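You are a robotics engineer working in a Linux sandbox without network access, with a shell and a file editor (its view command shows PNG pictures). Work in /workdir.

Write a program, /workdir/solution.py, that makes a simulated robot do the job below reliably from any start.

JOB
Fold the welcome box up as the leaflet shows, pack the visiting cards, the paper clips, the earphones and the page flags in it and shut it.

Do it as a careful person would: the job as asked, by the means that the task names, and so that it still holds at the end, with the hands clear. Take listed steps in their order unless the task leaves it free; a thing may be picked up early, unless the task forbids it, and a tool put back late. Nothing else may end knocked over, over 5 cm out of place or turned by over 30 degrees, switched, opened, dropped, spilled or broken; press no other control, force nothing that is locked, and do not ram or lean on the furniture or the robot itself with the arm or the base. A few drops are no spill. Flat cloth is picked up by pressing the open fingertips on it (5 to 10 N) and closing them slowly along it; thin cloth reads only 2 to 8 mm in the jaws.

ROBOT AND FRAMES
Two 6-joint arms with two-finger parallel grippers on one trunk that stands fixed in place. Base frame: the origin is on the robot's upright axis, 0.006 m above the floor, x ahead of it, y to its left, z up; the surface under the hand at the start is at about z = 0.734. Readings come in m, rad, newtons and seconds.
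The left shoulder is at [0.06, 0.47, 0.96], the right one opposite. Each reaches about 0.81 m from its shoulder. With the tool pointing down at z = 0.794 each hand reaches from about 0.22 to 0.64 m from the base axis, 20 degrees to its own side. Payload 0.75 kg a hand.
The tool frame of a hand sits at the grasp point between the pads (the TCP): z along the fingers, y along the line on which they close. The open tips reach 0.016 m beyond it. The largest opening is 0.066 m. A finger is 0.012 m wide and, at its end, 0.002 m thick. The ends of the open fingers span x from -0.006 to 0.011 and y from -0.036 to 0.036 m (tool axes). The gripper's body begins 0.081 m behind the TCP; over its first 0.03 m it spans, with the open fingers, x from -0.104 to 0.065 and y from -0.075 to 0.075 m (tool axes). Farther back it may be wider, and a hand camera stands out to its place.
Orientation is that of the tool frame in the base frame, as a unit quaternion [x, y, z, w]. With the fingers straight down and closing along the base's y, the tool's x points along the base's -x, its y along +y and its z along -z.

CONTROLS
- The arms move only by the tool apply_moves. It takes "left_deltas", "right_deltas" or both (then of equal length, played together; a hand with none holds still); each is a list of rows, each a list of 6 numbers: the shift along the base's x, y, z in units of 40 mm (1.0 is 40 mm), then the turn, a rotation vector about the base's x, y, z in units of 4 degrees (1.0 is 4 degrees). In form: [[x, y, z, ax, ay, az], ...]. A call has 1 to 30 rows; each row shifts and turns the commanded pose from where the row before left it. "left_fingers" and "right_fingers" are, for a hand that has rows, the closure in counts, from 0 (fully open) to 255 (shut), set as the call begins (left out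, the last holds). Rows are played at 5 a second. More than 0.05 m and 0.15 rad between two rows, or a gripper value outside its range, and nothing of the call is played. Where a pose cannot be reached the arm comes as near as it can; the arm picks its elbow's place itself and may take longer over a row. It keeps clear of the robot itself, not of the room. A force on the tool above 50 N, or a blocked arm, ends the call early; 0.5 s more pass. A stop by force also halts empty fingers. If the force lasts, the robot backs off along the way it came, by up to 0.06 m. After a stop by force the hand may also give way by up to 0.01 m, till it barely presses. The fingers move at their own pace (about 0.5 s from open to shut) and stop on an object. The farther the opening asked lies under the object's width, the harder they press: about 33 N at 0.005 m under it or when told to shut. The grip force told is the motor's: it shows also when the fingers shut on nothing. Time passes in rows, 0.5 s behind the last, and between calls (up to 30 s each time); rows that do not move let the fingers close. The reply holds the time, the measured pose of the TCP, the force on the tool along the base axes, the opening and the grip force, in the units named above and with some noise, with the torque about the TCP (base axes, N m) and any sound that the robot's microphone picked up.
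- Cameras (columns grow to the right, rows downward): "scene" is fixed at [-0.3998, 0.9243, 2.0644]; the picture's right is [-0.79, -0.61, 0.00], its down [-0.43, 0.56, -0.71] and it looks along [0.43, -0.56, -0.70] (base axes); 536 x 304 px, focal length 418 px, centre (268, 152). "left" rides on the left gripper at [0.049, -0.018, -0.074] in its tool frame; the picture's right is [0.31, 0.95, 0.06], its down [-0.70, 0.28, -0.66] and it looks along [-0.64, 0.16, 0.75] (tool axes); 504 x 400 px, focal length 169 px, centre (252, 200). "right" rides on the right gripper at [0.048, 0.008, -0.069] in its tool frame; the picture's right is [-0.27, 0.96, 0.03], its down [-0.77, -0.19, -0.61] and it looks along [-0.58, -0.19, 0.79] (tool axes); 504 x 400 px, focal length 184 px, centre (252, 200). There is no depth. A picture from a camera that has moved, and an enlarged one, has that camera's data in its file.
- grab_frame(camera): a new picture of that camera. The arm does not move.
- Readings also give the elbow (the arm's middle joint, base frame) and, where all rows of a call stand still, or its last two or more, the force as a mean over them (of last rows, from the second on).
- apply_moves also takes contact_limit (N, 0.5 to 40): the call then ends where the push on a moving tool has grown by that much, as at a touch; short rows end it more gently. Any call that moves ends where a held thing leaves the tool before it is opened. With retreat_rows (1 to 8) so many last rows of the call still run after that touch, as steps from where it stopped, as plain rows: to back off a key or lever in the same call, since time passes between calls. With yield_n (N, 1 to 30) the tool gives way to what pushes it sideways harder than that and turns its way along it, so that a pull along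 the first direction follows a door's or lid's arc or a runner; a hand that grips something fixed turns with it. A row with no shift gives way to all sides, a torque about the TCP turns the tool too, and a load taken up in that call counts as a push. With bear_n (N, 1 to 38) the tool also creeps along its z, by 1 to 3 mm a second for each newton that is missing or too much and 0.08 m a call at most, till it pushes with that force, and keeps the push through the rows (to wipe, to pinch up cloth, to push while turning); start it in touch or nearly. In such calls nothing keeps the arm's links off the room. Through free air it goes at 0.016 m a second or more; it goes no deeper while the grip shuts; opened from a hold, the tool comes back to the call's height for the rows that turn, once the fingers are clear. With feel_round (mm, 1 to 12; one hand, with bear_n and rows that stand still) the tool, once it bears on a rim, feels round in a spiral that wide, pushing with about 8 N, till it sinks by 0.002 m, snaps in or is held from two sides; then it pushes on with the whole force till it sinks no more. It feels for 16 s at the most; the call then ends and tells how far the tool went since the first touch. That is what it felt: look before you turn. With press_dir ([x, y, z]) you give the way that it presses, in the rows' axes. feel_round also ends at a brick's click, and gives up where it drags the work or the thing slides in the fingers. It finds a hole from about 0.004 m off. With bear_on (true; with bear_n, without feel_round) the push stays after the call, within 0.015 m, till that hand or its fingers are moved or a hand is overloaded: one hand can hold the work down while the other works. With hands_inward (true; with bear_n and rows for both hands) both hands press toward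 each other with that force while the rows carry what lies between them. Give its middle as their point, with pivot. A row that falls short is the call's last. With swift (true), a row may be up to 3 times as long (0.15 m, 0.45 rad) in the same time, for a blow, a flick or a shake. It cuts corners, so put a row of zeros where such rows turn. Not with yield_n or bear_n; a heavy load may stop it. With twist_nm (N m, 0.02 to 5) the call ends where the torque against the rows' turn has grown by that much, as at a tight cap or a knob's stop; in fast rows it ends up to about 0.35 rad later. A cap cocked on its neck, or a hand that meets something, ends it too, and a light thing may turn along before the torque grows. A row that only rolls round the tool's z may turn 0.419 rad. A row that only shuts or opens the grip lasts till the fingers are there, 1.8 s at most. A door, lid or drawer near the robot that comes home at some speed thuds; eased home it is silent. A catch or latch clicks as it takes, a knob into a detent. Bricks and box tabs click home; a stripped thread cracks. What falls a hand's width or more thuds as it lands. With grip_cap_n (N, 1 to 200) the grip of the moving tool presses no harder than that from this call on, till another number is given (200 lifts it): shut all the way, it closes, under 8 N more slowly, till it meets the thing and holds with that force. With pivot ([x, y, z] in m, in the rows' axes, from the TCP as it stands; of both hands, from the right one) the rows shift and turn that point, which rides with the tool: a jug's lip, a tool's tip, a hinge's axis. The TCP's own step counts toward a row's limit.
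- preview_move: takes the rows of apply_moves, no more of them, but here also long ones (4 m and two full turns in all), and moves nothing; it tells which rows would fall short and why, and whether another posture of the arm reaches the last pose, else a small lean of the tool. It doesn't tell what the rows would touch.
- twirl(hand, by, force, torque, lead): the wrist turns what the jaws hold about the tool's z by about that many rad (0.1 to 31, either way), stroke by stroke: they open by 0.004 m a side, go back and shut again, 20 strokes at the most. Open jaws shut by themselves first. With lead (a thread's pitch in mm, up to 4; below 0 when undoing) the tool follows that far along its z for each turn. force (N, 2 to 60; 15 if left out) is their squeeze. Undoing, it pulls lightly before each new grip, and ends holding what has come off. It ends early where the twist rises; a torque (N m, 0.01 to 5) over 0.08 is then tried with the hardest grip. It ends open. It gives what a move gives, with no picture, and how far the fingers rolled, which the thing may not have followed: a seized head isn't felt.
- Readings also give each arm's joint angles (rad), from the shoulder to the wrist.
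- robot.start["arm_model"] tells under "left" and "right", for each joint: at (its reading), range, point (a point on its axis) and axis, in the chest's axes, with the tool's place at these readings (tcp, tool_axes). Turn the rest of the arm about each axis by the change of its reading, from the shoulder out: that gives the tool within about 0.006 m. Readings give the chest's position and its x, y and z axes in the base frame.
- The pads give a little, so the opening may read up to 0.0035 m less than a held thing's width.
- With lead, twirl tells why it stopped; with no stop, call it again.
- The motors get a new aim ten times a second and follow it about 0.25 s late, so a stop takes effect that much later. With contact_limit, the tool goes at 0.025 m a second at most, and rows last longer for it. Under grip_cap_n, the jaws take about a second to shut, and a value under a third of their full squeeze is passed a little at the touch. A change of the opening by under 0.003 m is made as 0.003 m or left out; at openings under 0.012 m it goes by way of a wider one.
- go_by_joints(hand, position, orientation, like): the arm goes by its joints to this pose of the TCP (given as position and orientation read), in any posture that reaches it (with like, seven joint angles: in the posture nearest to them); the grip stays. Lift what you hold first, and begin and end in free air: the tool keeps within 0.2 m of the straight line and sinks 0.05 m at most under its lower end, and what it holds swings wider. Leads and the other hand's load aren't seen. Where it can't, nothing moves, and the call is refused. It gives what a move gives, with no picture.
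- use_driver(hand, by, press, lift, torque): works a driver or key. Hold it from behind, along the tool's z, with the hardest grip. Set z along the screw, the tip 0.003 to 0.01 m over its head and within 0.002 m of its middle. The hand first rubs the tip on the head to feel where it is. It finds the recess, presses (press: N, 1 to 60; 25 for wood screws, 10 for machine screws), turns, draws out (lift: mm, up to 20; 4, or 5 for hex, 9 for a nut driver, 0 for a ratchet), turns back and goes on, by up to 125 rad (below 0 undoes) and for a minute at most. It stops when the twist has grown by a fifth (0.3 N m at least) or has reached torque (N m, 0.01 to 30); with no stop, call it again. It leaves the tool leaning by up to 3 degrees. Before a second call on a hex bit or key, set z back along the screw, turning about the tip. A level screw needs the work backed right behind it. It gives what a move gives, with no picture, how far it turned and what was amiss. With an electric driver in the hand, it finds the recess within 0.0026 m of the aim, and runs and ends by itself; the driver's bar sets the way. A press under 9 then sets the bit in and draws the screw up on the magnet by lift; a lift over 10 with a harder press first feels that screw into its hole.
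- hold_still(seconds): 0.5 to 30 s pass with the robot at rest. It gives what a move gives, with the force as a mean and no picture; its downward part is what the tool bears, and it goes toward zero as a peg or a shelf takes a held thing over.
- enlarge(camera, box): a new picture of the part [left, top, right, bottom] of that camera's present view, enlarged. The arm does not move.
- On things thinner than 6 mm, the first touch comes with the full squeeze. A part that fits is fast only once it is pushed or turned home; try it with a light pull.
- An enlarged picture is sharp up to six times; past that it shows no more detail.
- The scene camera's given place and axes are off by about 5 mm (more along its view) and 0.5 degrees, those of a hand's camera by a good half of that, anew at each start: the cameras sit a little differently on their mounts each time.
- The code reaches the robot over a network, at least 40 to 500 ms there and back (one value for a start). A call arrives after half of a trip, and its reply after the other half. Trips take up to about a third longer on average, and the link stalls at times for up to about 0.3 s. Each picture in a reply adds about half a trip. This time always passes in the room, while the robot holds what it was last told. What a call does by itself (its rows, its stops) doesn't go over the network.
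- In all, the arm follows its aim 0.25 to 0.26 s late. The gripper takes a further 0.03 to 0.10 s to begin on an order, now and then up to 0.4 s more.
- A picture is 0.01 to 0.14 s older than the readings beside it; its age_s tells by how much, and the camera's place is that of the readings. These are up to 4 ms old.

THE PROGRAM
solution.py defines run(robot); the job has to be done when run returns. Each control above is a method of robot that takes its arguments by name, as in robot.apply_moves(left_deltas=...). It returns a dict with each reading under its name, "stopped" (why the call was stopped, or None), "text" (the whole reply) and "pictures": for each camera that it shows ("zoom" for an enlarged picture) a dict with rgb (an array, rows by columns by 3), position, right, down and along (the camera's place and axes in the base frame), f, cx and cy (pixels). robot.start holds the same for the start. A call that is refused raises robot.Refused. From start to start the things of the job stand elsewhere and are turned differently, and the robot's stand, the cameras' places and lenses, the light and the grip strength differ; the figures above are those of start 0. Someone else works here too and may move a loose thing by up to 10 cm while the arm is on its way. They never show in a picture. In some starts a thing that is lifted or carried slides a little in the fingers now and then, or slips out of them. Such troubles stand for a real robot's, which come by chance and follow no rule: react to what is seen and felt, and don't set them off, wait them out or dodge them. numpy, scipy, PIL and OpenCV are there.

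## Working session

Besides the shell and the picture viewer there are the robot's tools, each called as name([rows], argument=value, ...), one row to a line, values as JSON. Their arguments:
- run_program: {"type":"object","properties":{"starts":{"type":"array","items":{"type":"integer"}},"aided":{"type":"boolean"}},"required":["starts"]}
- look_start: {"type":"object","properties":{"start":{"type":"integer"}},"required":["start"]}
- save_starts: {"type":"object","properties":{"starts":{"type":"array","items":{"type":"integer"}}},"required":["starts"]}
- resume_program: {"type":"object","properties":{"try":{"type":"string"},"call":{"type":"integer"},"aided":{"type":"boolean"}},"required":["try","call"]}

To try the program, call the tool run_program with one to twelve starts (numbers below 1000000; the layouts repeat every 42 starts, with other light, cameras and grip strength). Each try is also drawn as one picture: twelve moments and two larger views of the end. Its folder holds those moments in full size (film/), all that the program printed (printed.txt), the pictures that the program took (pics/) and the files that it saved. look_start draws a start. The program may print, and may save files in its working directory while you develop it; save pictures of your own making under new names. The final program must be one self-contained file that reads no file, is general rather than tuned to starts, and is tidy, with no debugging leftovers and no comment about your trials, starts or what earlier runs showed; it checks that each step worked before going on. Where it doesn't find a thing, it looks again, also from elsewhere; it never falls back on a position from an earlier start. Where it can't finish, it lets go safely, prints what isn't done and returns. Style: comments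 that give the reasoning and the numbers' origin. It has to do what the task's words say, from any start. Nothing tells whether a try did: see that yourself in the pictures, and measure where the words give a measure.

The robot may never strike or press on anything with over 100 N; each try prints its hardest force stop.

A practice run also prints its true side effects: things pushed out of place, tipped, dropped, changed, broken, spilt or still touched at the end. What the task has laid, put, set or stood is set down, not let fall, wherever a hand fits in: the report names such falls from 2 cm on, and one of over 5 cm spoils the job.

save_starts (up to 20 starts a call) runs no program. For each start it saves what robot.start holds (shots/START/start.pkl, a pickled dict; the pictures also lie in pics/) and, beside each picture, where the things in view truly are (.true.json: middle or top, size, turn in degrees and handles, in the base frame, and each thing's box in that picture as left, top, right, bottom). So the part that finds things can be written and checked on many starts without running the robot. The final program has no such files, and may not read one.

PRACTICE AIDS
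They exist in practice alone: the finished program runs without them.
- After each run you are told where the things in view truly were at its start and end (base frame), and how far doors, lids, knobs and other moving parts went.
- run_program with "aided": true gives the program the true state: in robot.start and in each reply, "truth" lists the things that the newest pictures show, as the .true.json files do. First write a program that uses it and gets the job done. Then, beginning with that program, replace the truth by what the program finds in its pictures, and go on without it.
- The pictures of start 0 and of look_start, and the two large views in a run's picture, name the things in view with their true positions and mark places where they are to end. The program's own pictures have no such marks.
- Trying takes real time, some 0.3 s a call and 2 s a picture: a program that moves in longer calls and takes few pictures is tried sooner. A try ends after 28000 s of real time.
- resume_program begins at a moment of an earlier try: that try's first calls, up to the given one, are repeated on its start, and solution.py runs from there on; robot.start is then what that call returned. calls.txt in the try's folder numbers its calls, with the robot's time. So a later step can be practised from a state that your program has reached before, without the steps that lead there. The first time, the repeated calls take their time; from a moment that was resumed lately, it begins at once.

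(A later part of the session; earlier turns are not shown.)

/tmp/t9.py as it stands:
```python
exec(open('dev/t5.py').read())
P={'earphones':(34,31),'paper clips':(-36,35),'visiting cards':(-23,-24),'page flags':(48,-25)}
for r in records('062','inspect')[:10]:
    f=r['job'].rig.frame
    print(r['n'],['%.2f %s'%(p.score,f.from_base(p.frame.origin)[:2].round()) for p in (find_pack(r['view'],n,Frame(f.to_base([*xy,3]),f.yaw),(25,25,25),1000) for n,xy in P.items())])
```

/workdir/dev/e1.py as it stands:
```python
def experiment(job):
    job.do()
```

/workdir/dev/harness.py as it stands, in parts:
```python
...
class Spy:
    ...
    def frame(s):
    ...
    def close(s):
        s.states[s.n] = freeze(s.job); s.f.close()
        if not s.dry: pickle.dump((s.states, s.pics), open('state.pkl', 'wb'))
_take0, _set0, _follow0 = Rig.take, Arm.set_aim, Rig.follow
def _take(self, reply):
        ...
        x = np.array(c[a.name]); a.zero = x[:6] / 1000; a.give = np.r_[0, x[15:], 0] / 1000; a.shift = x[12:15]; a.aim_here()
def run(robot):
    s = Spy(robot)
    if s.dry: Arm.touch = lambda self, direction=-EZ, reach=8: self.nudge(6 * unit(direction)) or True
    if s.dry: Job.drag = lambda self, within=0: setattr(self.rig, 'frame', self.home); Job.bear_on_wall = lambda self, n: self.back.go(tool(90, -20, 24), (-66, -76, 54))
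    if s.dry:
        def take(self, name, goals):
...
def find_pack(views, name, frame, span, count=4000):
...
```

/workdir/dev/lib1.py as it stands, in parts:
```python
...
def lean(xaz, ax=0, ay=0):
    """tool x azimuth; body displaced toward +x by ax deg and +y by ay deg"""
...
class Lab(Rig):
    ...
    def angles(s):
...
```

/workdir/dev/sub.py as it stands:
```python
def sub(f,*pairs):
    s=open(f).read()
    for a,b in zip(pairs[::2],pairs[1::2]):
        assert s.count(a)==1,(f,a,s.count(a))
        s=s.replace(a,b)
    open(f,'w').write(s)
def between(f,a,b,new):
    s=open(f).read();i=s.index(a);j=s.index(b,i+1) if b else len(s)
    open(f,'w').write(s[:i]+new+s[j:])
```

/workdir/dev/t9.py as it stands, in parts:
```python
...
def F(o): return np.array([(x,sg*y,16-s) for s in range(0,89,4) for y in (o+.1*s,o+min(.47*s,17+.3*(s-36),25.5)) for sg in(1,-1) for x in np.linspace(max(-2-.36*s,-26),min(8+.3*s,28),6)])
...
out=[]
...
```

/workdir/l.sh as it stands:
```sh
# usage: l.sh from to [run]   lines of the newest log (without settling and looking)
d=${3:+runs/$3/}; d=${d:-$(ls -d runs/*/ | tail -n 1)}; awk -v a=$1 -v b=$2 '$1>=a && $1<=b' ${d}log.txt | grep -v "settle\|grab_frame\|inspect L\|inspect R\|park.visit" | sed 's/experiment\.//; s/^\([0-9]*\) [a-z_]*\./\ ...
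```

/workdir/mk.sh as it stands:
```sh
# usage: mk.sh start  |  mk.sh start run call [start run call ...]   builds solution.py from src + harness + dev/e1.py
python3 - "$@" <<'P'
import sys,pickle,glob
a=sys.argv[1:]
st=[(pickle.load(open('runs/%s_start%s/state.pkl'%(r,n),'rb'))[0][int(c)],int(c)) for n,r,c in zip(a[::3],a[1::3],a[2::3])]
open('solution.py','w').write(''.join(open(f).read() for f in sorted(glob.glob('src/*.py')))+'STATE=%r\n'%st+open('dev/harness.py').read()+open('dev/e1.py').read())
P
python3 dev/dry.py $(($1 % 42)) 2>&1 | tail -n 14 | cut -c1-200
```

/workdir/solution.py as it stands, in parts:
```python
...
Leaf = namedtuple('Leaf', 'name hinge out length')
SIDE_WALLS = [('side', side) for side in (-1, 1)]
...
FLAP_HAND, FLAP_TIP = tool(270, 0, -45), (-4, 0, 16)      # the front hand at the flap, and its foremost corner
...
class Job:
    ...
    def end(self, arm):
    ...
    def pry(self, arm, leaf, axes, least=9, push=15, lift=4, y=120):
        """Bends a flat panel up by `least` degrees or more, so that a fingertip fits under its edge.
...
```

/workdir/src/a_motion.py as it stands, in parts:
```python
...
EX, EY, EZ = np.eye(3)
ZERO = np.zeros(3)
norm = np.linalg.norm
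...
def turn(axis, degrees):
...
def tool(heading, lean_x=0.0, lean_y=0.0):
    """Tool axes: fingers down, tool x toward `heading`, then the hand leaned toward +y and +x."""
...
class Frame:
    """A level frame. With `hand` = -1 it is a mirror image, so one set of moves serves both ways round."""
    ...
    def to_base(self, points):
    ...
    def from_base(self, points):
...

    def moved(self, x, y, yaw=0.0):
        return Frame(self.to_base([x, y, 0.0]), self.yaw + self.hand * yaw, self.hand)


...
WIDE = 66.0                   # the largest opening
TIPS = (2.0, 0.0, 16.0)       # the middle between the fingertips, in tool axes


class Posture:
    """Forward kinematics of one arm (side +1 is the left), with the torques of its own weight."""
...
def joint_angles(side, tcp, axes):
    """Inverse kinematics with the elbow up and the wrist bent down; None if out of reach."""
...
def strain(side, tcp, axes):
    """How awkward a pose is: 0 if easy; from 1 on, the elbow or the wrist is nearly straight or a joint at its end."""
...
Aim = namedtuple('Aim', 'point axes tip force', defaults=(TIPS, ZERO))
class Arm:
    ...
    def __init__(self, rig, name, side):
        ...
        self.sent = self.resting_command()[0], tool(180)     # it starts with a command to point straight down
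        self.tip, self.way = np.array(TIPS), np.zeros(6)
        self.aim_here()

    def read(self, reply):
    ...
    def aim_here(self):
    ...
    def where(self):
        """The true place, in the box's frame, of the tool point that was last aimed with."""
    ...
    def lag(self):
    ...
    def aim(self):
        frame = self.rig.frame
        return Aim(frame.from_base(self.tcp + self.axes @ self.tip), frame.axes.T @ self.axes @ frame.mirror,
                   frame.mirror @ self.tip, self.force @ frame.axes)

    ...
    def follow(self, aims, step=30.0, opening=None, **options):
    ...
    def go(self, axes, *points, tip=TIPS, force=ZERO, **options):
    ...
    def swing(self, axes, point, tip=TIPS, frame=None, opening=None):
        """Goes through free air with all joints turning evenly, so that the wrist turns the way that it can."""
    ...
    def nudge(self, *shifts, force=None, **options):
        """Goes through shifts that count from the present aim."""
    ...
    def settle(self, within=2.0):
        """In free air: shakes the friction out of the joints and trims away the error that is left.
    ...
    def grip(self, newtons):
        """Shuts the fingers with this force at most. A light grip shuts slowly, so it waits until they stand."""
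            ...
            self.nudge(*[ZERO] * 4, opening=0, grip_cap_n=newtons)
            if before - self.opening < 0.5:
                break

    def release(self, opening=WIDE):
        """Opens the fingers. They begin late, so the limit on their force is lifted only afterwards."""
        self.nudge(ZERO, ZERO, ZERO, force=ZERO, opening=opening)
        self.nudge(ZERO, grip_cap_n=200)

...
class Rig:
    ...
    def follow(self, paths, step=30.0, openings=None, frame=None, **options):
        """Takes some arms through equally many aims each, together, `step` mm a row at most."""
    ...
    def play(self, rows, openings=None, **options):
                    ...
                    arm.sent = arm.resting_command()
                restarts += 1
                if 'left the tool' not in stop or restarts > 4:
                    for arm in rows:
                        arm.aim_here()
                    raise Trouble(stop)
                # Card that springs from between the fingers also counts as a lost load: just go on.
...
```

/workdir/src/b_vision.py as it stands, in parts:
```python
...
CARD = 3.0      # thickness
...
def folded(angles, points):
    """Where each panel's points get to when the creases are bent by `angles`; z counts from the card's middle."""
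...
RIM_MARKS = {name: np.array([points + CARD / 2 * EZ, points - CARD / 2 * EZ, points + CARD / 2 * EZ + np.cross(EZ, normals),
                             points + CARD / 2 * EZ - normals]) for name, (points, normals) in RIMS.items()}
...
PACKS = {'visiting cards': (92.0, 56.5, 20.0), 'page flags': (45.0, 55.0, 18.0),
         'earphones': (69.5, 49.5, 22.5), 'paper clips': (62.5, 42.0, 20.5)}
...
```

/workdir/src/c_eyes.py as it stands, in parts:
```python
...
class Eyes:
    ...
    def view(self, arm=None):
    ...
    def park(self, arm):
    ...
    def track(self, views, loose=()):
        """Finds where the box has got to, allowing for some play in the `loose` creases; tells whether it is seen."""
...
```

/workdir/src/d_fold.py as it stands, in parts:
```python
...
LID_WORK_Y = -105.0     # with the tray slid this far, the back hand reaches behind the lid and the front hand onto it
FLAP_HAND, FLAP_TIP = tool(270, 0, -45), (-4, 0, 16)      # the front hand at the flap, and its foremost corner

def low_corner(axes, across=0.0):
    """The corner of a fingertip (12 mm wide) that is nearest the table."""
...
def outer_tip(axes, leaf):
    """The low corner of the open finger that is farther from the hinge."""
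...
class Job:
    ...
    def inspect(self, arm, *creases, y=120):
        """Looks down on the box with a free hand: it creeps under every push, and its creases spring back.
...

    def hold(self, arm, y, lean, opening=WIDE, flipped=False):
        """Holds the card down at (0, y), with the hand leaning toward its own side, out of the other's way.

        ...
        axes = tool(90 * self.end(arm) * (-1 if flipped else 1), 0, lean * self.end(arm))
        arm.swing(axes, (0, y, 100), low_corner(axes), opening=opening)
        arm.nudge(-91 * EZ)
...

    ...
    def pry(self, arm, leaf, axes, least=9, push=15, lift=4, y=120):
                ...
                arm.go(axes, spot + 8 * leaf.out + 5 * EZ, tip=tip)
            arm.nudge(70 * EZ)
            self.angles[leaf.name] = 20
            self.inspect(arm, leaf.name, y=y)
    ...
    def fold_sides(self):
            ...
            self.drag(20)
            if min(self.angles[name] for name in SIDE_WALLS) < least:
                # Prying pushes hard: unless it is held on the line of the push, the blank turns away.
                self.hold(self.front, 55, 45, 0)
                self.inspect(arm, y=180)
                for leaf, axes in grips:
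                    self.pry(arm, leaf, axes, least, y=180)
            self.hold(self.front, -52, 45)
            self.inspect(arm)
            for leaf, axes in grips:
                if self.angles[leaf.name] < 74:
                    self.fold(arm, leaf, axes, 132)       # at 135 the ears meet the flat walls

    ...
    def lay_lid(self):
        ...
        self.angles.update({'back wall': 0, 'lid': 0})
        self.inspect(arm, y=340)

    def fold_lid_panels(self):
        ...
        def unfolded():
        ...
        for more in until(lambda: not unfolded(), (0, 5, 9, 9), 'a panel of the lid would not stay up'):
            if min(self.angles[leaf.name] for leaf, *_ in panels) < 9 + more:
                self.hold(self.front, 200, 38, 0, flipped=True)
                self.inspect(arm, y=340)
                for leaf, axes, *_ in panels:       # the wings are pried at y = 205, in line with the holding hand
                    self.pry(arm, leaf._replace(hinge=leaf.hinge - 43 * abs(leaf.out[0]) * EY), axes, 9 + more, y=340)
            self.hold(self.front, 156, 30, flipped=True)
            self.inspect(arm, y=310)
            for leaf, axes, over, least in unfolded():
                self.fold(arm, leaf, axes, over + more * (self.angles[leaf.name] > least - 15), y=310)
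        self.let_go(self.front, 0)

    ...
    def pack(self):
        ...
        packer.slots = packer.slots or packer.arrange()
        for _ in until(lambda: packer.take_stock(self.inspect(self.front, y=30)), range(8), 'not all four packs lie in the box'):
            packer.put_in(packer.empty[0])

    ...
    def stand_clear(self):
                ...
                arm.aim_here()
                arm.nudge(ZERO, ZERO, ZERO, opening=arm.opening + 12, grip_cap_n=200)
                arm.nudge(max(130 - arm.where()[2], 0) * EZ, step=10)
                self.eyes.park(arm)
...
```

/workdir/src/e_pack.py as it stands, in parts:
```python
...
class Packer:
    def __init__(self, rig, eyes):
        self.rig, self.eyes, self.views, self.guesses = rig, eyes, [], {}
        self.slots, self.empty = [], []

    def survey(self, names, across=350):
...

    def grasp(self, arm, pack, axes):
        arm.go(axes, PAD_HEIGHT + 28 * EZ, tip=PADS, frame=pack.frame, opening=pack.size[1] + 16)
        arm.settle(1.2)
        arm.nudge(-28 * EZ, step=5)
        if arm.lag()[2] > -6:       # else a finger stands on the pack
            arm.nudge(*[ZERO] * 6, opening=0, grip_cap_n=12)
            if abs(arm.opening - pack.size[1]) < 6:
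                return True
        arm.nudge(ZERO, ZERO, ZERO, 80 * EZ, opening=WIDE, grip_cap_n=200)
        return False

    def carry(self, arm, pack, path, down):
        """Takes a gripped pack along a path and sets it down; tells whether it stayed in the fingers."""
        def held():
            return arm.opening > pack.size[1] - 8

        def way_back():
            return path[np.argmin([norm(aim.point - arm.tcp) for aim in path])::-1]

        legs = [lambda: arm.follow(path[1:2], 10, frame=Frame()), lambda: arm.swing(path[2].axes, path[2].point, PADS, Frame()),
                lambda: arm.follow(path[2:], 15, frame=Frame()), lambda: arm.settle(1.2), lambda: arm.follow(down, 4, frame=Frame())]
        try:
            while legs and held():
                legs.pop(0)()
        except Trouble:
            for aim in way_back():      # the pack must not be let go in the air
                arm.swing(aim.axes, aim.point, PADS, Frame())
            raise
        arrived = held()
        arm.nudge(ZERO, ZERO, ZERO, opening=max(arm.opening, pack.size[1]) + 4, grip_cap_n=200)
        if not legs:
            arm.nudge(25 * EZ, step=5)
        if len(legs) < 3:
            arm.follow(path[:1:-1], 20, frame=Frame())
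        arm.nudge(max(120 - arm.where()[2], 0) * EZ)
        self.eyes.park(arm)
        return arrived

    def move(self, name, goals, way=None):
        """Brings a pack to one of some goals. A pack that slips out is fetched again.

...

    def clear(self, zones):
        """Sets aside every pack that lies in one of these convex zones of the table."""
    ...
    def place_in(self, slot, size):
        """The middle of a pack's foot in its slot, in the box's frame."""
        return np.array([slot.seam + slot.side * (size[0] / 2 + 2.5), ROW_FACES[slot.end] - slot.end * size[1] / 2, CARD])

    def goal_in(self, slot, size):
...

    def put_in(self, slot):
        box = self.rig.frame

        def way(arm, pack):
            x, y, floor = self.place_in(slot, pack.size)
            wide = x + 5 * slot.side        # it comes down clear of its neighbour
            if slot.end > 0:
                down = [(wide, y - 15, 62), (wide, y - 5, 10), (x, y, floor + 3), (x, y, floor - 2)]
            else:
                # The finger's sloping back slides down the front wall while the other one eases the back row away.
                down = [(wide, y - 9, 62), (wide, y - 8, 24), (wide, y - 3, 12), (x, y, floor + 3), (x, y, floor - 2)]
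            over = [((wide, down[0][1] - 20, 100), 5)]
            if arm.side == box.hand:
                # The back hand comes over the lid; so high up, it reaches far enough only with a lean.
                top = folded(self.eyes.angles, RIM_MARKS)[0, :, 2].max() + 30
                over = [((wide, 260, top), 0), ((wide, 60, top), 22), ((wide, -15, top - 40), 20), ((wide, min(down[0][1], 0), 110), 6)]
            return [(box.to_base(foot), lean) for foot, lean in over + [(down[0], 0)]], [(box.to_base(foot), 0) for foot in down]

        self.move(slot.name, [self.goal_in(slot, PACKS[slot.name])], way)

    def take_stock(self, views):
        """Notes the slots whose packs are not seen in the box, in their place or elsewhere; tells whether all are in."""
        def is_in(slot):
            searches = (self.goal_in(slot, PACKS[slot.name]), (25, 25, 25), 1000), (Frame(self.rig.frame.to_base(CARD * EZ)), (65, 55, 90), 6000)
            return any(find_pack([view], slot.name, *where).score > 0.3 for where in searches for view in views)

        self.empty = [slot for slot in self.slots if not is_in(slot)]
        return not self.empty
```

```bash
cd /workdir && cat > /tmp/ed.py <<'EOF'
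exec(open('dev/sub.py').read())
A,B,C,D,E=['src/%s.py'%n for n in ('a_motion','b_vision','c_eyes','d_fold','e_pack')]
sub(A,'''    def moved(self, x, y, yaw=0.0):''','''    def tool_from_base(self, axes):
        return self.axes.T @ axes @ self.mirror

    def moved(self, x, y, yaw=0.0):''',
'''frame.axes.T @ self.axes @ frame.mirror,
                   frame.mirror @ self.tip''','''frame.tool_from_base(self.axes), frame.mirror @ self.tip''',
'''        self.tip, self.way = np.array(TIPS), np.zeros(6)
''','''        self.tip, self.way, self.laden = np.array(TIPS), np.zeros(6), False
''',
'''            if before - self.opening < 0.5:
                break
''','''            if before - self.opening < 0.5:
                break
        self.laden = True
''',
'''        self.nudge(ZERO, ZERO, ZERO, force=ZERO, opening=opening)
''','''        self.laden = False
        self.nudge(ZERO, ZERO, ZERO, force=ZERO, opening=opening)
''',
'''                restarts += 1
                if 'left the tool' not in stop or restarts > 4:
                    for arm in rows:
                        arm.aim_here()
''','''                restarts, lost = restarts + 1, 'left the tool' in stop
                if not lost or restarts > 4 or any(arm.laden for arm in rows):
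                    for arm in rows:
                        arm.aim_here()
                        arm.laden &= not lost
''')
between(E,'    def grasp(self','    def clear(self','''    def grasp(self, arm, pack, axes):
        """Grips a pack by its sides; tells whether the jaws have stopped at its width."""
        arm.go(axes, PAD_HEIGHT + 28 * EZ, tip=PADS, frame=pack.frame, opening=pack.size[1] + 16)
        arm.settle(1.2)
        arm.nudge(-28 * EZ, step=5)
        if arm.lag()[2] > -6:       # else a finger stands on the pack
            arm.grip(6)     # a light carton may crack at twice that, and it weighs under 1 N
            if abs(arm.opening - pack.size[1]) < 6:
                return True
        arm.release()
        arm.nudge(80 * EZ)
        return False

    def carry(self, arm, width, over, down, aim_anew):
        """Takes a gripped pack along the aims `over`, then `down`, and lets go; tells whether it stayed in the fingers."""
        def held():
            return arm.laden and arm.opening > width - 8

        start = arm.aim()
        lifted = start._replace(point=np.append(start.point[:2], over[0].point[2]))
        legs = [lambda: arm.follow([lifted], 10), lambda: arm.swing(over[0].axes, over[0].point, PADS), lambda: arm.follow(over, 15),
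                aim_anew, lambda: arm.follow([over[-1], down[0]], 15), lambda: arm.settle(1.2), lambda: arm.follow(down, 4)]
        try:
            while legs and held():
                legs.pop(0)()
        except Trouble:
            if held():      # it must not be let go in the air, so it is put back
                path = [start, lifted, *over]
                for aim in path[np.argmin([norm(aim.point - arm.where()) for aim in path])::-1]:
                    arm.swing(aim.axes, aim.point, PADS)
                raise
        arrived = held()
        arm.release(arm.opening + 4)
        arm.nudge(25 * EZ, step=5)
        if len(legs) < 5:
            arm.follow(over[np.argmin([norm(aim.point - arm.where()) for aim in over])::-1], 20)
        arm.nudge(max(120 - arm.where()[2], 0) * EZ)
        self.eyes.park(arm)
        return arrived

    def move(self, name, goals, way=None):
        """Brings a pack to one of some goals, unless it slips out of the fingers.

        `way` leads into the box: it gives the places of the pack's foot through free air, each with
        the hand's lean toward its own side, and then those on the way down.
        """
        arm, axes, goal = self.take(name, goals)
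        pack, box = self.guesses[name][0], self.rig.frame
        spot, axes = box.from_base(goal.origin), box.tool_from_base(goal.axes @ axes)
        over, down = way(arm, pack) if way else ([(spot + 42 * EZ, 0)], [spot + 42 * EZ, spot - 2 * EZ])
        over = [Aim(foot + PAD_HEIGHT, turn(EX, -lean * arm.side * box.hand) @ axes, PADS) for foot, lean in over]
        down = [Aim(foot + PAD_HEIGHT, axes, PADS) for foot in down]
        # The box may have been shifted while the pack was fetched.
        if self.carry(arm, pack.size[1], over, down, lambda: way and self.eyes.track([self.eyes.view(arm)], ['back wall'])):
            self.guesses[name] = [pack._replace(frame=goal)]

''')
between(E,'    def put_in(self','''

def run(''' if False else None,'''    def put_in(self, slot):
        """Fetches a pack and lowers it into its slot."""
        def way(arm, pack):
            x, y, floor = self.place_in(slot, pack.size)
            wide = x + 5 * slot.side        # it comes down clear of its neighbour
            if slot.end > 0:
                down = [(wide, y - 15, 62), (wide, y - 5, 10), (x, y, floor + 3), (x, y, floor - 2)]
            else:
                # The finger's sloping back slides down the front wall.
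                down = [(wide, y - 7, 62), (wide, y - 6, 24), (wide, y - 2, 12), (x, y, floor + 3), (x, y, floor - 2)]
            over = [((wide, down[0][1] - 20, 100), 5)]
            if arm.side == self.rig.frame.hand:
                # The back hand comes over the lid; so high up, it reaches far enough only with a lean.
                top = folded(self.eyes.angles, RIM_MARKS)[0, :, 2].max() + 30
                over = [((wide, 260, top), 0), ((wide, 60, top), 22), ((wide, -15, top - 40), 20), ((wide, min(down[0][1], 0), 110), 6)]
            self.fetched[slot] = pack.size
            return over, down

        self.pushed.discard(slot)
        self.move(slot.name, [self.goal_in(slot, PACKS[slot.name])], way)

    def push_back(self, arm, slot):
        """Pushes a pack of the back row 13 mm on, squarely with both fingertips, so that a finger fits between the rows."""
        size, axes = self.fetched[slot], tool(270, 0, -20)
        x, face, _ = self.place_in(slot, size) - size[1] / 2 * EY
        arm.swing(axes, (x, face - 15, 100), FOREMOST, opening=size[0] - 25)
        arm.go(axes, (x, face - 12, 12), tip=FOREMOST, step=15)
        arm.settle()
        arm.go(axes, (x, face + 13, 12), tip=FOREMOST, step=3)
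        arm.go(axes, (x, face - 5, 15), (x, face - 15, 100), tip=FOREMOST, step=15)
        self.pushed.add(slot)

    def take_stock(self, views):
        """Notes the slots whose packs are not seen in the box, in their place or elsewhere; tells whether all are in."""
        def is_in(slot):
            searches = (self.goal_in(slot, PACKS[slot.name]), (25, 25, 25), 1000), (Frame(self.rig.frame.to_base(CARD * EZ)), (65, 55, 90), 6000)
            # A pack scores 0.5 or more; the shadows between the others score up to 0.35.
            return any(find_pack([view], slot.name, *where).score > 0.42 for where in searches for view in views)

        self.empty = [slot for slot in self.slots if not (slot in self.fetched and is_in(slot))]
        return not self.empty
''')
sub(E,'''        self.slots, self.empty = [], []
''','''        self.slots, self.empty, self.fetched, self.pushed = [], [], {}, set()
''','''(size[0] / 2 + 2.5)''','''(size[0] / 2 + 1)''')
sub(A,'''TIPS = (2.0, 0.0, 16.0)       # the middle between the fingertips, in tool axes
''','''TIPS = (2.0, 0.0, 16.0)       # the middle between the fingertips, in tool axes
FOREMOST = (-4.0, 0.0, 16.0)  # the same between their corners on the side away from the camera
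''')
s=open(D).read().replace('FLAP_HAND, FLAP_TIP = tool(270, 0, -45), (-4, 0, 16)      # the front hand at the flap, and its foremost corner','FLAP_HAND = tool(270, 0, -45)       # the front hand at the flap').replace('FLAP_TIP','FOREMOST');open(D,'w').write(s)
sub(D,'''range(8), 'not all four packs lie in the box'):
''','''range(12), 'not all four packs lie in the box'):
            if packer.empty[0].end < 0:
                for slot in packer.slots[:2]:
                    if slot not in packer.pushed:
                        packer.push_back(self.front, slot)
''','''                arm.nudge(ZERO, ZERO, ZERO, opening=arm.opening + 12, grip_cap_n=200)
''','''                arm.release(arm.opening + 12)
''')
sub('dev/harness.py',"        if not s.dry:\n            for a in job.rig.arms: a.read(robot.start)","""        for a in job.rig.arms: a.__dict__.setdefault('laden', False)
        job.__dict__.setdefault('foothold', job.rig.holder and job.rig.holder.where()); job.packer.__dict__.setdefault('fetched', {}); job.packer.__dict__.setdefault('pushed', set())
        if not s.dry:\n            for a in job.rig.arms: a.read(robot.start)""")
EOF
python3 /tmp/ed.py
sh mk.sh 16
```

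```text
WARN 56 fold_sides.pry hands 7 table 15 platform 82 [-114, 65, 93] [0, 55, 3]
WARN 78 _in.inspect hands 9 table 15 platform 139 [53, 88, 141] [0, 55, 3]
WARN 96 fold_sides.fold hands 8 table 15 platform 95 [-64, 55, 32] [0, -52, 3]
WARN 329 fold_lid_panels.pry hands 9 table 23 platform 134 [124, 205, 4] [0, 200, 3]
WARN 335 fold_lid_panels.pry hands 9 table 23 platform 92 [-72, 259, 102] [0, 200, 3]
WARN 336 fold_lid_panels.pry hands 9 table 23 platform 35 [-126, 205, 31] [0, 200, 3]
WARN 338 fold_lid_panels.pry hands 5 table 23 platform 33 [-126, 205, 0] [0, 200, 3]
WARN 339 fold_lid_panels.pry hands 5 table 23 platform 33 [-126, 205, 0] [0, 200, 3]
WARN 340 fold_lid_panels.pry hands 5 table 23 platform 33 [-126, 205, 0] [0, 200, 3]
WARN 341 fold_lid_panels.pry hands 3 table 23 platform 35 [-124, 205, 0] [0, 200, 3]
WARN 342 fold_lid_panels.pry hands 3 table 23 platform 35 [-124, 205, 4] [0, 200, 3]
```

```bash
cd /workdir && cat > dev/t14.py <<'EOF'
exec(open('dev/t9.py').read().split('A={')[0])
O=np.array([406,0,740.])
def cloud(side,point,axes,tip,o,Y=0):
    t=O+[0,Y,0]+point-axes@tip; q=joint_angles(side,t,axes)
    if q is None: return None,99
    pt=Posture(side,q).joint_points
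    a=(pt[3]+(pt[2]-pt[3])*np.linspace(0,1,20)[:,None])[:,None]+np.vstack([np.eye(3),-np.eye(3)])*30
    return np.vstack([t+np.vstack([B,F(o)])@axes.T,a.reshape(-1,3)]),strain(side,t,axes)
def test(hold,pry,Y):
    hx,hy,lean,flip=hold; axes=tool(-90*(-1 if flip else 1),0,-lean); H,s1=cloud(-1,np.array([hx,hy,3]),axes,low_corner(axes),0,Y); T=cKDTree(H)
    leaf,ax=pry; tip=outer_tip(ax,leaf); d=[];s2=0
    for r,z in ((leaf.length+3,80),(leaf.length,0),(leaf.length*.77,leaf.length*.64),(leaf.length-3,100)):
        C,s=cloud(1,leaf.hinge+r*leaf.out+z*EZ,ax,tip,33,Y); d.append(T.query(C[::2])[0].min()); s2=max(s2,s)
    return round(min(d)),round(s1,2),round(s2,2)
if __name__=='__main__':
  for side in (1,-1):
    for hold in ((0,200,38,1),(0,190,38,1),(-20*side,200,38,1)):
      print('wing',side,hold,[(l,test(hold,(Leaf(0,np.array([82.*side,205,0]),side*EX,41.3),tool(270,10*side,l)),-105)) for l in (12,18,24,30)])
  for side in (1,-1):
    for hold in ((0,55,45,0),(0,55,52,0)):
      print('side',side,hold,[(l,test(hold,(Leaf(0,np.array([86.5*side,55,0]),side*EX,49.3),tool(90,10*side,l)),0)) for l in (23+13*side,29+13*side)])
EOF
python3 dev/t14.py | sed 's/np.float64//g'
```

```text
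wing 1 (0, 200, 38, 1) [(12, (4, (0.01), (0.15))), (18, (4, (0.01), (0.03))), (24, (7, (0.01), 0)), (30, (12, (0.01), 0))]
wing 1 (0, 190, 38, 1) [(12, (4, (0.01), (0.15))), (18, (8, (0.01), (0.03))), (24, (14, (0.01), 0)), (30, (21, (0.01), 0))]
wing 1 (-20, 200, 38, 1) [(12, (17, (0.03), (0.15))), (18, (22, (0.03), (0.03))), (24, (26, (0.03), 0)), (30, (28, (0.03), 0))]
wing -1 (0, 200, 38, 1) [(12, (4, (0.01), (0.35))), (18, (4, (0.01), (1.23))), (24, (7, (0.01), (3.09))), (30, (12, (0.01), (2.51)))]
wing -1 (0, 190, 38, 1) [(12, (4, (0.01), (0.35))), (18, (8, (0.01), (1.23))), (24, (14, (0.01), (3.09))), (30, (21, (0.01), (2.51)))]
wing -1 (20, 200, 38, 1) [(12, (17, (0.03), (0.35))), (18, (22, (0.03), (1.23))), (24, (26, (0.03), (3.09))), (30, (28, (0.03), (2.51)))]
side 1 (0, 55, 45, 0) [(36, (34, (0.06), (0.02))), (42, (34, (0.06), 0))]
side 1 (0, 55, 52, 0) [(36, (39, (0.04), (0.02))), (42, (41, (0.04), 0))]
side -1 (0, 55, 45, 0) [(10, (13, (0.06), (0.07))), (16, (15, (0.06), (0.36)))]
side -1 (0, 55, 52, 0) [(10, (17, (0.04), (0.07))), (16, (24, (0.04), (0.36)))]
```

```bash
cd /workdir && cat > /tmp/ed.py <<'EOF'
exec(open('dev/sub.py').read())
A,B,C,D,E=['src/%s.py'%n for n in ('a_motion','b_vision','c_eyes','d_fold','e_pack')]
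sub(D,'''opening=WIDE, flipped=False):
        """Holds the card down at (0, y),''','''opening=WIDE, flipped=False, x=0.0):
        """Holds the card down at (x, y),''','''arm.swing(axes, (0, y, 100), low_corner''','''arm.swing(axes, (x, y, 100), low_corner''',
'''            if min(self.angles[name] for name in SIDE_WALLS) < least:
                # Prying pushes hard: unless it is held on the line of the push, the blank turns away.
                self.hold(self.front, 55, 45, 0)
                self.inspect(arm, y=180)
                for leaf, axes in grips:
                    self.pry(arm, leaf, axes, least, y=180)
''','''            for leaf, axes in grips:
                if self.angles[leaf.name] < least:
                    # Prying pushes hard: unless it is held on the line of the push, the blank turns away.
                    self.hold(self.front, 55, 50, 0, x=-20 * leaf.out[0])
                    self.inspect(arm, y=190)
                    self.pry(arm, leaf, axes, least, y=190)
''','''            if min(self.angles[leaf.name] for leaf, *_ in panels) < 9 + more:
                self.hold(self.front, 200, 38, 0, flipped=True)
                self.inspect(arm, y=340)
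                for leaf, axes, *_ in panels:       # the wings are pried at y = 205, in line with the holding hand
                    self.pry(arm, leaf._replace(hinge=leaf.hinge - 43 * abs(leaf.out[0]) * EY), axes, 9 + more, y=340)
''','''            for wing, axes, *_ in panels[:2]:
                if self.angles[wing.name] < 9 + more:
                    self.hold(self.front, 200, 38, 0, flipped=True, x=-25 * wing.out[0])
                    self.inspect(arm, y=350)
                    self.pry(arm, wing._replace(hinge=wing.hinge - 45 * EY), axes, 9 + more, y=350)      # in line with that hold
''','''            for leaf, axes, over, least in unfolded():
''','''            for leaf, axes, over, least in unfolded():
                self.pry(arm, leaf, axes, 9 + more, y=310)
''','''        self.inspect(arm, y=340)''','''        self.inspect(arm, y=350)''',
'''            arm.nudge(70 * EZ)
            self.angles[leaf.name] = 20''','''            arm.nudge(70 * EZ + 30 * self.end(arm) * EY)
            self.angles[leaf.name] = 20''')
EOF
python3 /tmp/ed.py; sh mk.sh 16; sh mk.sh 7
```

```text
WARN 106 fold_sides.fold hands 8 table 15 platform 95 [-64, 55, 32] [0, -52, 3]
WARN 106 fold_sides.fold hands 8 table 15 platform 95 [0, -52, 3] [-64, 55, 32]
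```

run_program(starts=[1,4,8,10], aided=true)

```text
start 1: the program ran to its end; ended at 692 s after 348 calls; force stops 0; side effects: none; picture: runs/073_start1/film.png
truly, at the start (base frame, m): welcome box middle [0.441, -0.162, 0.751], turned 1.0 degrees; visiting cards middle [0.315, 0.353, 0.76], turned -79.0 degrees; welcome box inside top [0.441, -0.16, 0.752], turned 1.0 degrees; paper clips middle [0.443, 0.285, 0.759], turned 178.0 degrees; earphones middle [0.325, -0.422, 0.76], turned -61.0 degrees; page flags middle [0.612, -0.426, 0.758], turned -3.0 degrees; welcome box front wall middle [0.443, -0.268, 0.751], turned to -0.0 degrees (shut 90.0, open 0.0); welcome box wall top middle [0.444, -0.296, 0.751], turned to -0.0 degrees (shut 90.0, open 0.0); welcome box inner wall middle [0.444, -0.324, 0.751], turned to 0.0 degrees (shut 90.0, open 0.0); welcome box left front ear middle [0.332, -0.272, 0.751], turned to -0.0 degrees (shut 90.0, open 0.0); welcome box left side middle [0.33, -0.164, 0.751], turned to 0.0 degrees (shut 90.0, open 0.0); welcome box right front ear middle [0.554, -0.267, 0.751], turned to -0.0 degrees (shut 90.0, open 0.0); welcome box right side middle [0.552, -0.16, 0.751], turned to 0.0 degrees (shut 90.0, open 0.0); welcome box back wall middle [0.438, -0.056, 0.751], turned to -0.0 degrees (shut 90.0, open 0.0); welcome box left back ear middle [0.327, -0.059, 0.751], turned to 0.0 degrees (shut 90.0, open 0.0); welcome box left lid wing middle [0.335, 0.046, 0.751], turned to 0.0 degrees (shut 90.0, open 0.0)
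truly, at the end (base frame, m): welcome box middle [0.437, 0.003, 0.751], turned 0.0 degrees; visiting cards middle [0.484, 0.41, 0.76], turned 0.0 degrees; welcome box inside top [0.437, 0.005, 0.752], turned 0.0 degrees; paper clips middle [0.366, 0.39, 0.759], turned 179.0 degrees; earphones middle [0.325, -0.422, 0.76], turned -61.0 degrees; page flags middle [0.612, -0.426, 0.758], turned -3.0 degrees; fuse carrier middle [0.393, 0.483, 0.77], turned -84.0 degrees; fuse block middle [0.393, 0.483, 0.759], turned -84.0 degrees; welcome box lid flap middle [0.435, 0.307, 0.751], turned to 0.0 degrees (shut 90.0, open 0.0); fuse module middle [0.43, 0.574, 0.767], turned -114.0 degrees; welcome box lid middle [0.435, 0.21, 0.751], turned to -0.1 degrees (shut 90.0, open 0.0); welcome box left lid wing middle [0.335, 0.213, 0.751], turned to 0.0 degrees (shut 90.0, open 0.0); end block middle [0.317, 0.63, 0.764], turned -46.0 degrees; welcome box right lid wing middle [0.536, 0.214, 0.751], turned to 0.0 degrees (shut 90.0, open 0.0); mains module middle [0.588, 0.555, 0.767], turned -79.0 degrees; welcome box inner wall middle [0.438, -0.159, 0.751], turned to 0.0 degrees (shut 90.0, open 0.0)
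truly, parts that move: welcome box front wall turns from 90 (shut) to 0 (open) degrees: -0 at the start, -0 to 0.2 on the way, 0.1 at the end; welcome box wall top turns from 90 (shut) to 0 (open) degrees: -0 at the start, -0 to -0 on the way, 0 at the end; welcome box inner wall turns from 90 (shut) to 0 (open) degrees: 0 at the start, 0 to 0 on the way, 0 at the end; welcome box left front ear turns from 90 (shut) to 0 (open) degrees: -0 at the start, -0 to 0.1 on the way, 0.1 at the end; welcome box left side turns from 90 (shut) to 0 (open) degrees: 0 at the start, 0 to 0.9 on the way, 0.9 at the end; welcome box right front ear turns from 90 (shut) to 0 (open) degrees: -0 at the start, -0 to -0 on the way, 0 at the end; welcome box right side turns from 90 (shut) to 0 (open) degrees: 0 at the start, 0 to 0.1 on the way, 0.1 at the end; welcome box back wall turns from 90 (shut) to 0 (open) degrees: -0 at the start, -0 to 0.8 on the way, 0.1 at the end
Trouble: the box has slid from under the holding hand
Trouble: the box has slid from under the holding hand
Trouble: the box has slid from under the holding hand
Not done: fold the sides up; fold the ears in; fold the front wall up; lock its tabs; fold the back wall up; fold the lid's wings and flap; stand the lid up; pack the four things; shut the lid

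start 4: the program ran to its end; ended at 544 s after 292 calls; force stops 0; side effects: none; picture: runs/073_start4/film.png
truly, at the start (base frame, m): welcome box middle [0.453, -0.041, 0.744], turned 26.0 degrees; visiting cards middle [0.399, 0.454, 0.753], turned -116.0 degrees; welcome box inside top [0.452, -0.039, 0.746], turned 26.0 degrees; paper clips middle [0.368, -0.39, 0.753], turned 179.0 degrees; earphones middle [0.419, 0.292, 0.754], turned 122.0 degrees; page flags middle [0.619, -0.403, 0.752], turned 95.0 degrees; welcome box left front ear middle [0.399, -0.186, 0.744], turned to -0.0 degrees (shut 90.0, open 0.0); welcome box wall top middle [0.511, -0.162, 0.744], turned to -0.0 degrees (shut 90.0, open 0.0); welcome box inner wall middle [0.523, -0.187, 0.744], turned to 0.0 degrees (shut 90.0, open 0.0); welcome box front wall middle [0.499, -0.137, 0.744], turned to -0.0 degrees (shut 90.0, open 0.0); welcome box left side middle [0.353, -0.089, 0.744], turned to 0.0 degrees (shut 90.0, open 0.0); welcome box lid middle [0.363, 0.146, 0.744], turned to 0.0 degrees (shut 90.0, open 0.0); welcome box left lid wing middle [0.271, 0.105, 0.744], turned to 0.0 degrees (shut 90.0, open 0.0); welcome box lid flap middle [0.321, 0.233, 0.744], turned to 0.0 degrees (shut 90.0, open 0.0); welcome box back wall middle [0.407, 0.055, 0.744], turned to -0.0 degrees (shut 90.0, open 0.0); welcome box left back ear middle [0.307, 0.006, 0.744], turned to 0.0 degrees (shut 90.0, open 0.0)
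truly, at the end (base frame, m): welcome box middle [0.378, 0.001, 0.744], turned 6.0 degrees; visiting cards middle [0.399, 0.454, 0.753], turned -116.0 degrees; welcome box inside top [0.378, 0.003, 0.746], turned 6.0 degrees; paper clips middle [0.368, -0.39, 0.753], turned 179.0 degrees; earphones middle [0.494, 0.397, 0.754], turned -180.0 degrees; page flags middle [0.619, -0.403, 0.752], turned 95.0 degrees; welcome box lid flap middle [0.344, 0.303, 0.744], turned to 0.0 degrees (shut 90.0, open 0.0); fuse carrier middle [0.315, 0.573, 0.764], turned -89.0 degrees; fuse module middle [0.44, 0.586, 0.761], turned -120.0 degrees; fuse block middle [0.315, 0.573, 0.753], turned -89.0 degrees; mains module middle [0.525, 0.551, 0.761], turned -60.0 degrees; welcome box right lid wing middle [0.454, 0.222, 0.744], turned to 0.0 degrees (shut 90.0, open 0.0); welcome box lid middle [0.355, 0.207, 0.744], turned to -0.1 degrees (shut 90.0, open 0.0); end block middle [0.323, 0.65, 0.758], turned -100.0 degrees; welcome box inner wall middle [0.396, -0.159, 0.745], turned to 0.0 degrees (shut 90.0, open 0.0); welcome box left lid wing middle [0.254, 0.199, 0.744], turned to 0.0 degrees (shut 90.0, open 0.0)
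truly, parts that move: welcome box left front ear turns from 90 (shut) to 0 (open) degrees: -0 at the start, -0 to -0 on the way, -0 at the end; welcome box wall top turns from 90 (shut) to 0 (open) degrees: -0 at the start, -0 to -0 on the way, 0 at the end; welcome box inner wall turns from 90 (shut) to 0 (open) degrees: 0 at the start, 0 to 0 on the way, 0 at the end; welcome box front wall turns from 90 (shut) to 0 (open) degrees: -0 at the start, -0 to 0.1 on the way, 0.1 at the end; welcome box left side turns from 90 (shut) to 0 (open) degrees: 0 at the start, 0 to 12.1 on the way, 12.1 at the end; welcome box lid turns from 90 (shut) to 0 (open) degrees: 0 at the start, -0.1 to 0 on the way, -0.1 at the end; welcome box left lid wing turns from 90 (shut) to 0 (open) degrees: 0 at the start, 0 to 0 on the way, 0 at the end; welcome box lid flap turns from 90 (shut) to 0 (open) degrees: 0 at the start, 0 to 0 on the way, 0 at the end
Trouble: the box has slid from under the holding hand
Trouble: the box has slid from under the holding hand
Trouble: the box has slid from under the holding hand
Not done: fold the sides up; fold the ears in; fold the front wall up; lock its tabs; fold the back wall up; fold the lid's wings and flap; stand the lid up; pack the four things; shut the lid

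start 8: the program ran to its end; ended at 1244 s after 558 calls; force stops 0; side effects: none; picture: runs/073_start8/film.png
truly, at the start (base frame, m): welcome box middle [0.403, -0.08, 0.749], turned 18.0 degrees; visiting cards middle [0.416, -0.452, 0.757], turned -62.0 degrees; welcome box inside top [0.402, -0.079, 0.75], turned 18.0 degrees; paper clips middle [0.377, -0.318, 0.757], turned -153.0 degrees; earphones middle [0.458, 0.332, 0.758], turned 159.0 degrees; page flags middle [0.348, 0.329, 0.756], turned -108.0 degrees; welcome box lid middle [0.338, 0.117, 0.749], turned to 0.0 degrees (shut 90.0, open 0.0); welcome box back wall middle [0.37, 0.021, 0.749], turned to -0.0 degrees (shut 90.0, open 0.0); welcome box left lid wing middle [0.241, 0.088, 0.749], turned to 0.0 degrees (shut 90.0, open 0.0); welcome box right lid wing middle [0.433, 0.151, 0.749], turned to 0.0 degrees (shut 90.0, open 0.0); welcome box lid flap middle [0.308, 0.208, 0.749], turned to 0.0 degrees (shut 90.0, open 0.0); welcome box left back ear middle [0.264, -0.014, 0.749], turned to 0.0 degrees (shut 90.0, open 0.0); welcome box right back ear middle [0.475, 0.055, 0.749], turned to 0.0 degrees (shut 90.0, open 0.0); welcome box left front ear middle [0.331, -0.217, 0.749], turned to -0.0 degrees (shut 90.0, open 0.0); welcome box left side middle [0.297, -0.115, 0.749], turned to 0.0 degrees (shut 90.0, open 0.0); welcome box right side middle [0.508, -0.046, 0.749], turned to 0.0 degrees (shut 90.0, open 0.0)
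truly, at the end (base frame, m): welcome box middle [0.435, 0.003, 0.749], turned 1.0 degrees; visiting cards middle [0.416, -0.452, 0.757], turned -62.0 degrees; welcome box inside top [0.435, 0.004, 0.75], turned 1.0 degrees; paper clips middle [0.471, -0.337, 0.757], turned -180.0 degrees; earphones middle [0.359, 0.39, 0.758], turned 180.0 degrees; page flags middle [0.462, 0.431, 0.756], turned -90.0 degrees; fuse block middle [0.378, 0.492, 0.757], turned -38.0 degrees; welcome box lid flap middle [0.432, 0.306, 0.749], turned to 0.0 degrees (shut 90.0, open 0.0); fuse module middle [0.47, 0.566, 0.765], turned -116.0 degrees; welcome box lid middle [0.433, 0.21, 0.749], turned to -0.1 degrees (shut 90.0, open 0.0); welcome box left lid wing middle [0.332, 0.212, 0.749], turned to 0.0 degrees (shut 90.0, open 0.0); end block middle [0.368, 0.621, 0.762], turned -116.0 degrees; welcome box right lid wing middle [0.534, 0.214, 0.749], turned to 0.0 degrees (shut 90.0, open 0.0); mains module middle [0.582, 0.568, 0.765], turned -89.0 degrees; welcome box inner wall middle [0.436, -0.159, 0.749], turned to -0.0 degrees (shut 90.0, open 0.0); welcome box wall top middle [0.436, -0.131, 0.749], turned to 0.0 degrees (shut 90.0, open 0.0)
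truly, parts that move: welcome box lid turns from 90 (shut) to 0 (open) degrees: 0 at the start, -0.1 to 0.1 on the way, -0.1 at the end; welcome box back wall turns from 90 (shut) to 0 (open) degrees: -0 at the start, -0.1 to 0.6 on the way, 0.1 at the end; welcome box left lid wing turns from 90 (shut) to 0 (open) degrees: 0 at the start, 0 to 0 on the way, 0 at the end; welcome box right lid wing turns from 90 (shut) to 0 (open) degrees: 0 at the start, 0 to 0 on the way, 0 at the end; welcome box lid flap turns from 90 (shut) to 0 (open) degrees: 0 at the start, 0 to 0 on the way, 0 at the end; welcome box left back ear turns from 90 (shut) to 0 (open) degrees: 0 at the start, 0 to 0.6 on the way, 0.6 at the end; welcome box right back ear turns from 90 (shut) to 0 (open) degrees: 0 at the start, 0 to 0.9 on the way, 0.8 at the end; welcome box left front ear turns from 90 (shut) to 0 (open) degrees: -0 at the start, -0 to -0 on the way, 0 at the end
Trouble: the blank could not be slid to the work place
Trouble: stopped in row 4 (right hand): the held thing left the tool; the commanded pose is now the measured one
Trouble: the box has slid from under the holding hand
Trouble: the box has slid from under the holding hand
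Trouble: the box has slid from under the holding hand
Not done: fold the sides up; fold the ears in; fold the front wall up; lock its tabs; fold the back wall up; fold the lid's wings and flap; stand the lid up; pack the four things; shut the lid

start 10: the program ran to its end; ended at 939 s after 415 calls; force stops 0; side effects: none; picture: runs/073_start10/film.png
truly, at the start (base frame, m): welcome box middle [0.447, -0.081, 0.745], turned 37.0 degrees; visiting cards middle [0.458, 0.356, 0.753], turned 111.0 degrees; welcome box inside top [0.446, -0.079, 0.746], turned 37.0 degrees; paper clips middle [0.653, -0.375, 0.753], turned -37.0 degrees; earphones middle [0.607, 0.329, 0.754], turned 79.0 degrees; page flags middle [0.602, -0.258, 0.752], turned -120.0 degrees; welcome box left front ear middle [0.423, -0.233, 0.745], turned to -0.0 degrees (shut 90.0, open 0.0); welcome box left side middle [0.358, -0.148, 0.745], turned to 0.0 degrees (shut 90.0, open 0.0); welcome box lid flap middle [0.265, 0.162, 0.745], turned to 0.0 degrees (shut 90.0, open 0.0); welcome box lid middle [0.323, 0.085, 0.745], turned to -0.0 degrees (shut 90.0, open 0.0); welcome box right lid wing middle [0.401, 0.148, 0.745], turned to 0.0 degrees (shut 90.0, open 0.0); welcome box front wall middle [0.511, -0.166, 0.745], turned to -0.0 degrees (shut 90.0, open 0.0); welcome box left back ear middle [0.295, -0.063, 0.745], turned to 0.0 degrees (shut 90.0, open 0.0); welcome box wall top middle [0.528, -0.188, 0.745], turned to -0.0 degrees (shut 90.0, open 0.0); welcome box inner wall middle [0.544, -0.21, 0.745], turned to -0.0 degrees (shut 90.0, open 0.0); welcome box left lid wing middle [0.24, 0.027, 0.745], turned to 0.0 degrees (shut 90.0, open 0.0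)
truly, at the end (base frame, m): welcome box middle [0.389, -0.006, 0.745], turned 7.0 degrees; visiting cards middle [0.348, 0.428, 0.753], turned -90.0 degrees; welcome box inside top [0.388, -0.004, 0.747], turned 7.0 degrees; paper clips middle [0.653, -0.375, 0.753], turned -37.0 degrees; earphones middle [0.607, 0.329, 0.754], turned 79.0 degrees; page flags middle [0.543, -0.353, 0.752], turned -1.0 degrees; welcome box lid flap middle [0.35, 0.296, 0.745], turned to 0.0 degrees (shut 90.0, open 0.0); welcome box right lid wing middle [0.462, 0.216, 0.745], turned to 0.0 degrees (shut 90.0, open 0.0); welcome box lid middle [0.362, 0.2, 0.745], turned to -0.1 degrees (shut 90.0, open 0.0); welcome box inner wall middle [0.409, -0.166, 0.745], turned to -0.0 degrees (shut 90.0, open 0.0); welcome box left lid wing middle [0.262, 0.19, 0.745], turned to 0.2 degrees (shut 90.0, open 0.0); welcome box wall top middle [0.406, -0.139, 0.745], turned to -0.1 degrees (shut 90.0, open 0.0); mains module middle [0.626, 0.581, 0.761], turned -144.0 degrees; welcome box left front ear middle [0.293, -0.126, 0.752], turned to -0.1 degrees (shut 90.0, open 0.0); welcome box front wall middle [0.402, -0.111, 0.745], turned to 0.1 degrees (shut 90.0, open 0.0); welcome box right back ear middle [0.485, 0.113, 0.746], turned to 1.3 degrees (shut 90.0, open 0.0)
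truly, parts that move: welcome box left front ear turns from 90 (shut) to 0 (open) degrees: -0 at the start, -0.1 to -0 on the way, -0.1 at the end; welcome box left side turns from 90 (shut) to 0 (open) degrees: 0 at the start, 0 to 16.4 on the way, 16 at the end; welcome box lid flap turns from 90 (shut) to 0 (open) degrees: 0 at the start, 0 to 0 on the way, 0 at the end; welcome box lid turns from 90 (shut) to 0 (open) degrees: -0 at the start, -0.1 to -0 on the way, -0.1 at the end; welcome box right lid wing turns from 90 (shut) to 0 (open) degrees: 0 at the start, 0 to 0 on the way, 0 at the end; welcome box front wall turns from 90 (shut) to 0 (open) degrees: -0 at the start, -0 to 0.1 on the way, 0.1 at the end; welcome box left back ear turns from 90 (shut) to 0 (open) degrees: 0 at the start, 0 to 0.9 on the way, 0.4 at the end; welcome box wall top turns from 90 (shut) to 0 (open) degrees: -0 at the start, -0.1 to -0 on the way, -0.1 at the end
Trouble: the box has slid from under the holding hand
Trouble: the box has slid from under the holding hand
Trouble: the box has slid from under the holding hand
Not done: fold the sides up; fold the ears in; fold the front wall up; lock its tabs; fold the back wall up; fold the lid's wings and flap; stand the lid up; pack the four things; shut the lid
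```

```bash
cd /workdir && for s in 1 4; do n=$(grep -m1 "fold_sides.hold" runs/073_start$s/log.txt | cut -d' ' -f1); sh l.sh $n $((n+30)) 073_start$s | cut -c1-125 | head -19; done
```

```text
198 hold R 20,54,98.7 e0,-1,-1 F1,3,-2 w0.0 box3,1,0 
199 hold R 18,53,10.4 e-2,-2,1 F5,7,-3 
202 touch R 22,57,4.6 e2,2,5 F5,5,-6 
203 press R 24,57,4.1 e2,0,-1 f0,0,-32 F-3,-3,-32 
207 TRACK True err -3,-0,0.2 at 410,-0,-0 t411
208 pry L -136,55,78.5 e3,0,-2 F0,0,-2 w65.9 box3,0,0 
209 pry L -136,55,6.6 e3,0,1 F-2,2,-2 
212 touch L -137,55,-0.6 e1,0,2 F-1,0,-6 
213 pry L -138,56,-0.7 e0,1,-0 f0,0,-4 F-3,5,2 
214 pry L -135,57,-0.4 e2,2,0 f7,0,-4 F11,-7,-8 box4,0,0 
215 give_way L -135,57,-0.4 e0,2,0 f7,0,-4 F10,-7,-7 
216 pry L -117,59,0.9 e18,4,1 f15,0,-2 F12,-6,-3 box22,2,0 
217 pry L -113,58,34.9 e2,-1,1 F-5,6,3 box24,2,0 
218 pry L -113,88,105.8 e2,-1,2 F-3,6,2 
222 TRACK True err -3,-0,0.2 at 431,2,0 t441
222 MEASURE LS=-1/0
223 stand_clear L 13,188,169.8 e1,0,-0 F7,-4,1 w65.9 box3,0,0 
224 stand_clear L 13,188,169.8 e1,0,-0 F8,-4,1 
225 stand_clear L 13,188,169.8 e1,0,-0 F7,-3,2 
122 hold R 19,54,98.6 e-1,-1,-1 F-1,0,-3 w0.0 box-4,7,0 
123 hold R 18,55,10.1 e-2,0,1 F5,5,-5 
125 touch R 21,57,4.5 e1,2,5 F5,4,-6 
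126 press R 28,56,3.6 e6,-1,-1 f0,0,-32 F0,0,-36 
130 TRACK True err 4,-7,-0.2 at 405,1,0 t244
131 pry L -140,54,81.9 e-1,-1,2 F0,1,-2 w66.0 
132 pry L -140,53,8.4 e-1,-2,2 F-1,1,-3 
135 touch L -140,56,-1.3 e-2,1,2 F1,-4,-6 
136 touch L -140,56,-1.3 e-2,1,4 F2,-6,-10 
137 pry L -141,56,-1.3 e-2,1,-0 f0,0,-4 F-2,2,-1 
138 pry L -135,58,-1.4 e2,3,-0 f7,0,-4 F9,-5,-8 
139 give_way L -135,57,-1.3 e0,2,0 f7,0,-4 F10,-6,-8 
140 pry L -135,57,-1.2 e0,2,0 f15,0,-2 F18,-8,-8 box-3,7,0 
141 pry L -132,56,32.0 e0,-1,0 F-3,6,3 LS5 box-1,7,1 
142 pry L -132,87,101.7 e0,0,-0 F-3,7,0 
146 TRACK True err 4,-7,-0.2 at 408,1,1 t274
146 MEASURE LS=4/5
147 pry L -140,55,80.2 e0,0,0 F1,0,-3 w66.0 box-4,7,0 
148 pry L -140,55,7.3 e1,0,1 F-3,1,-2 
```

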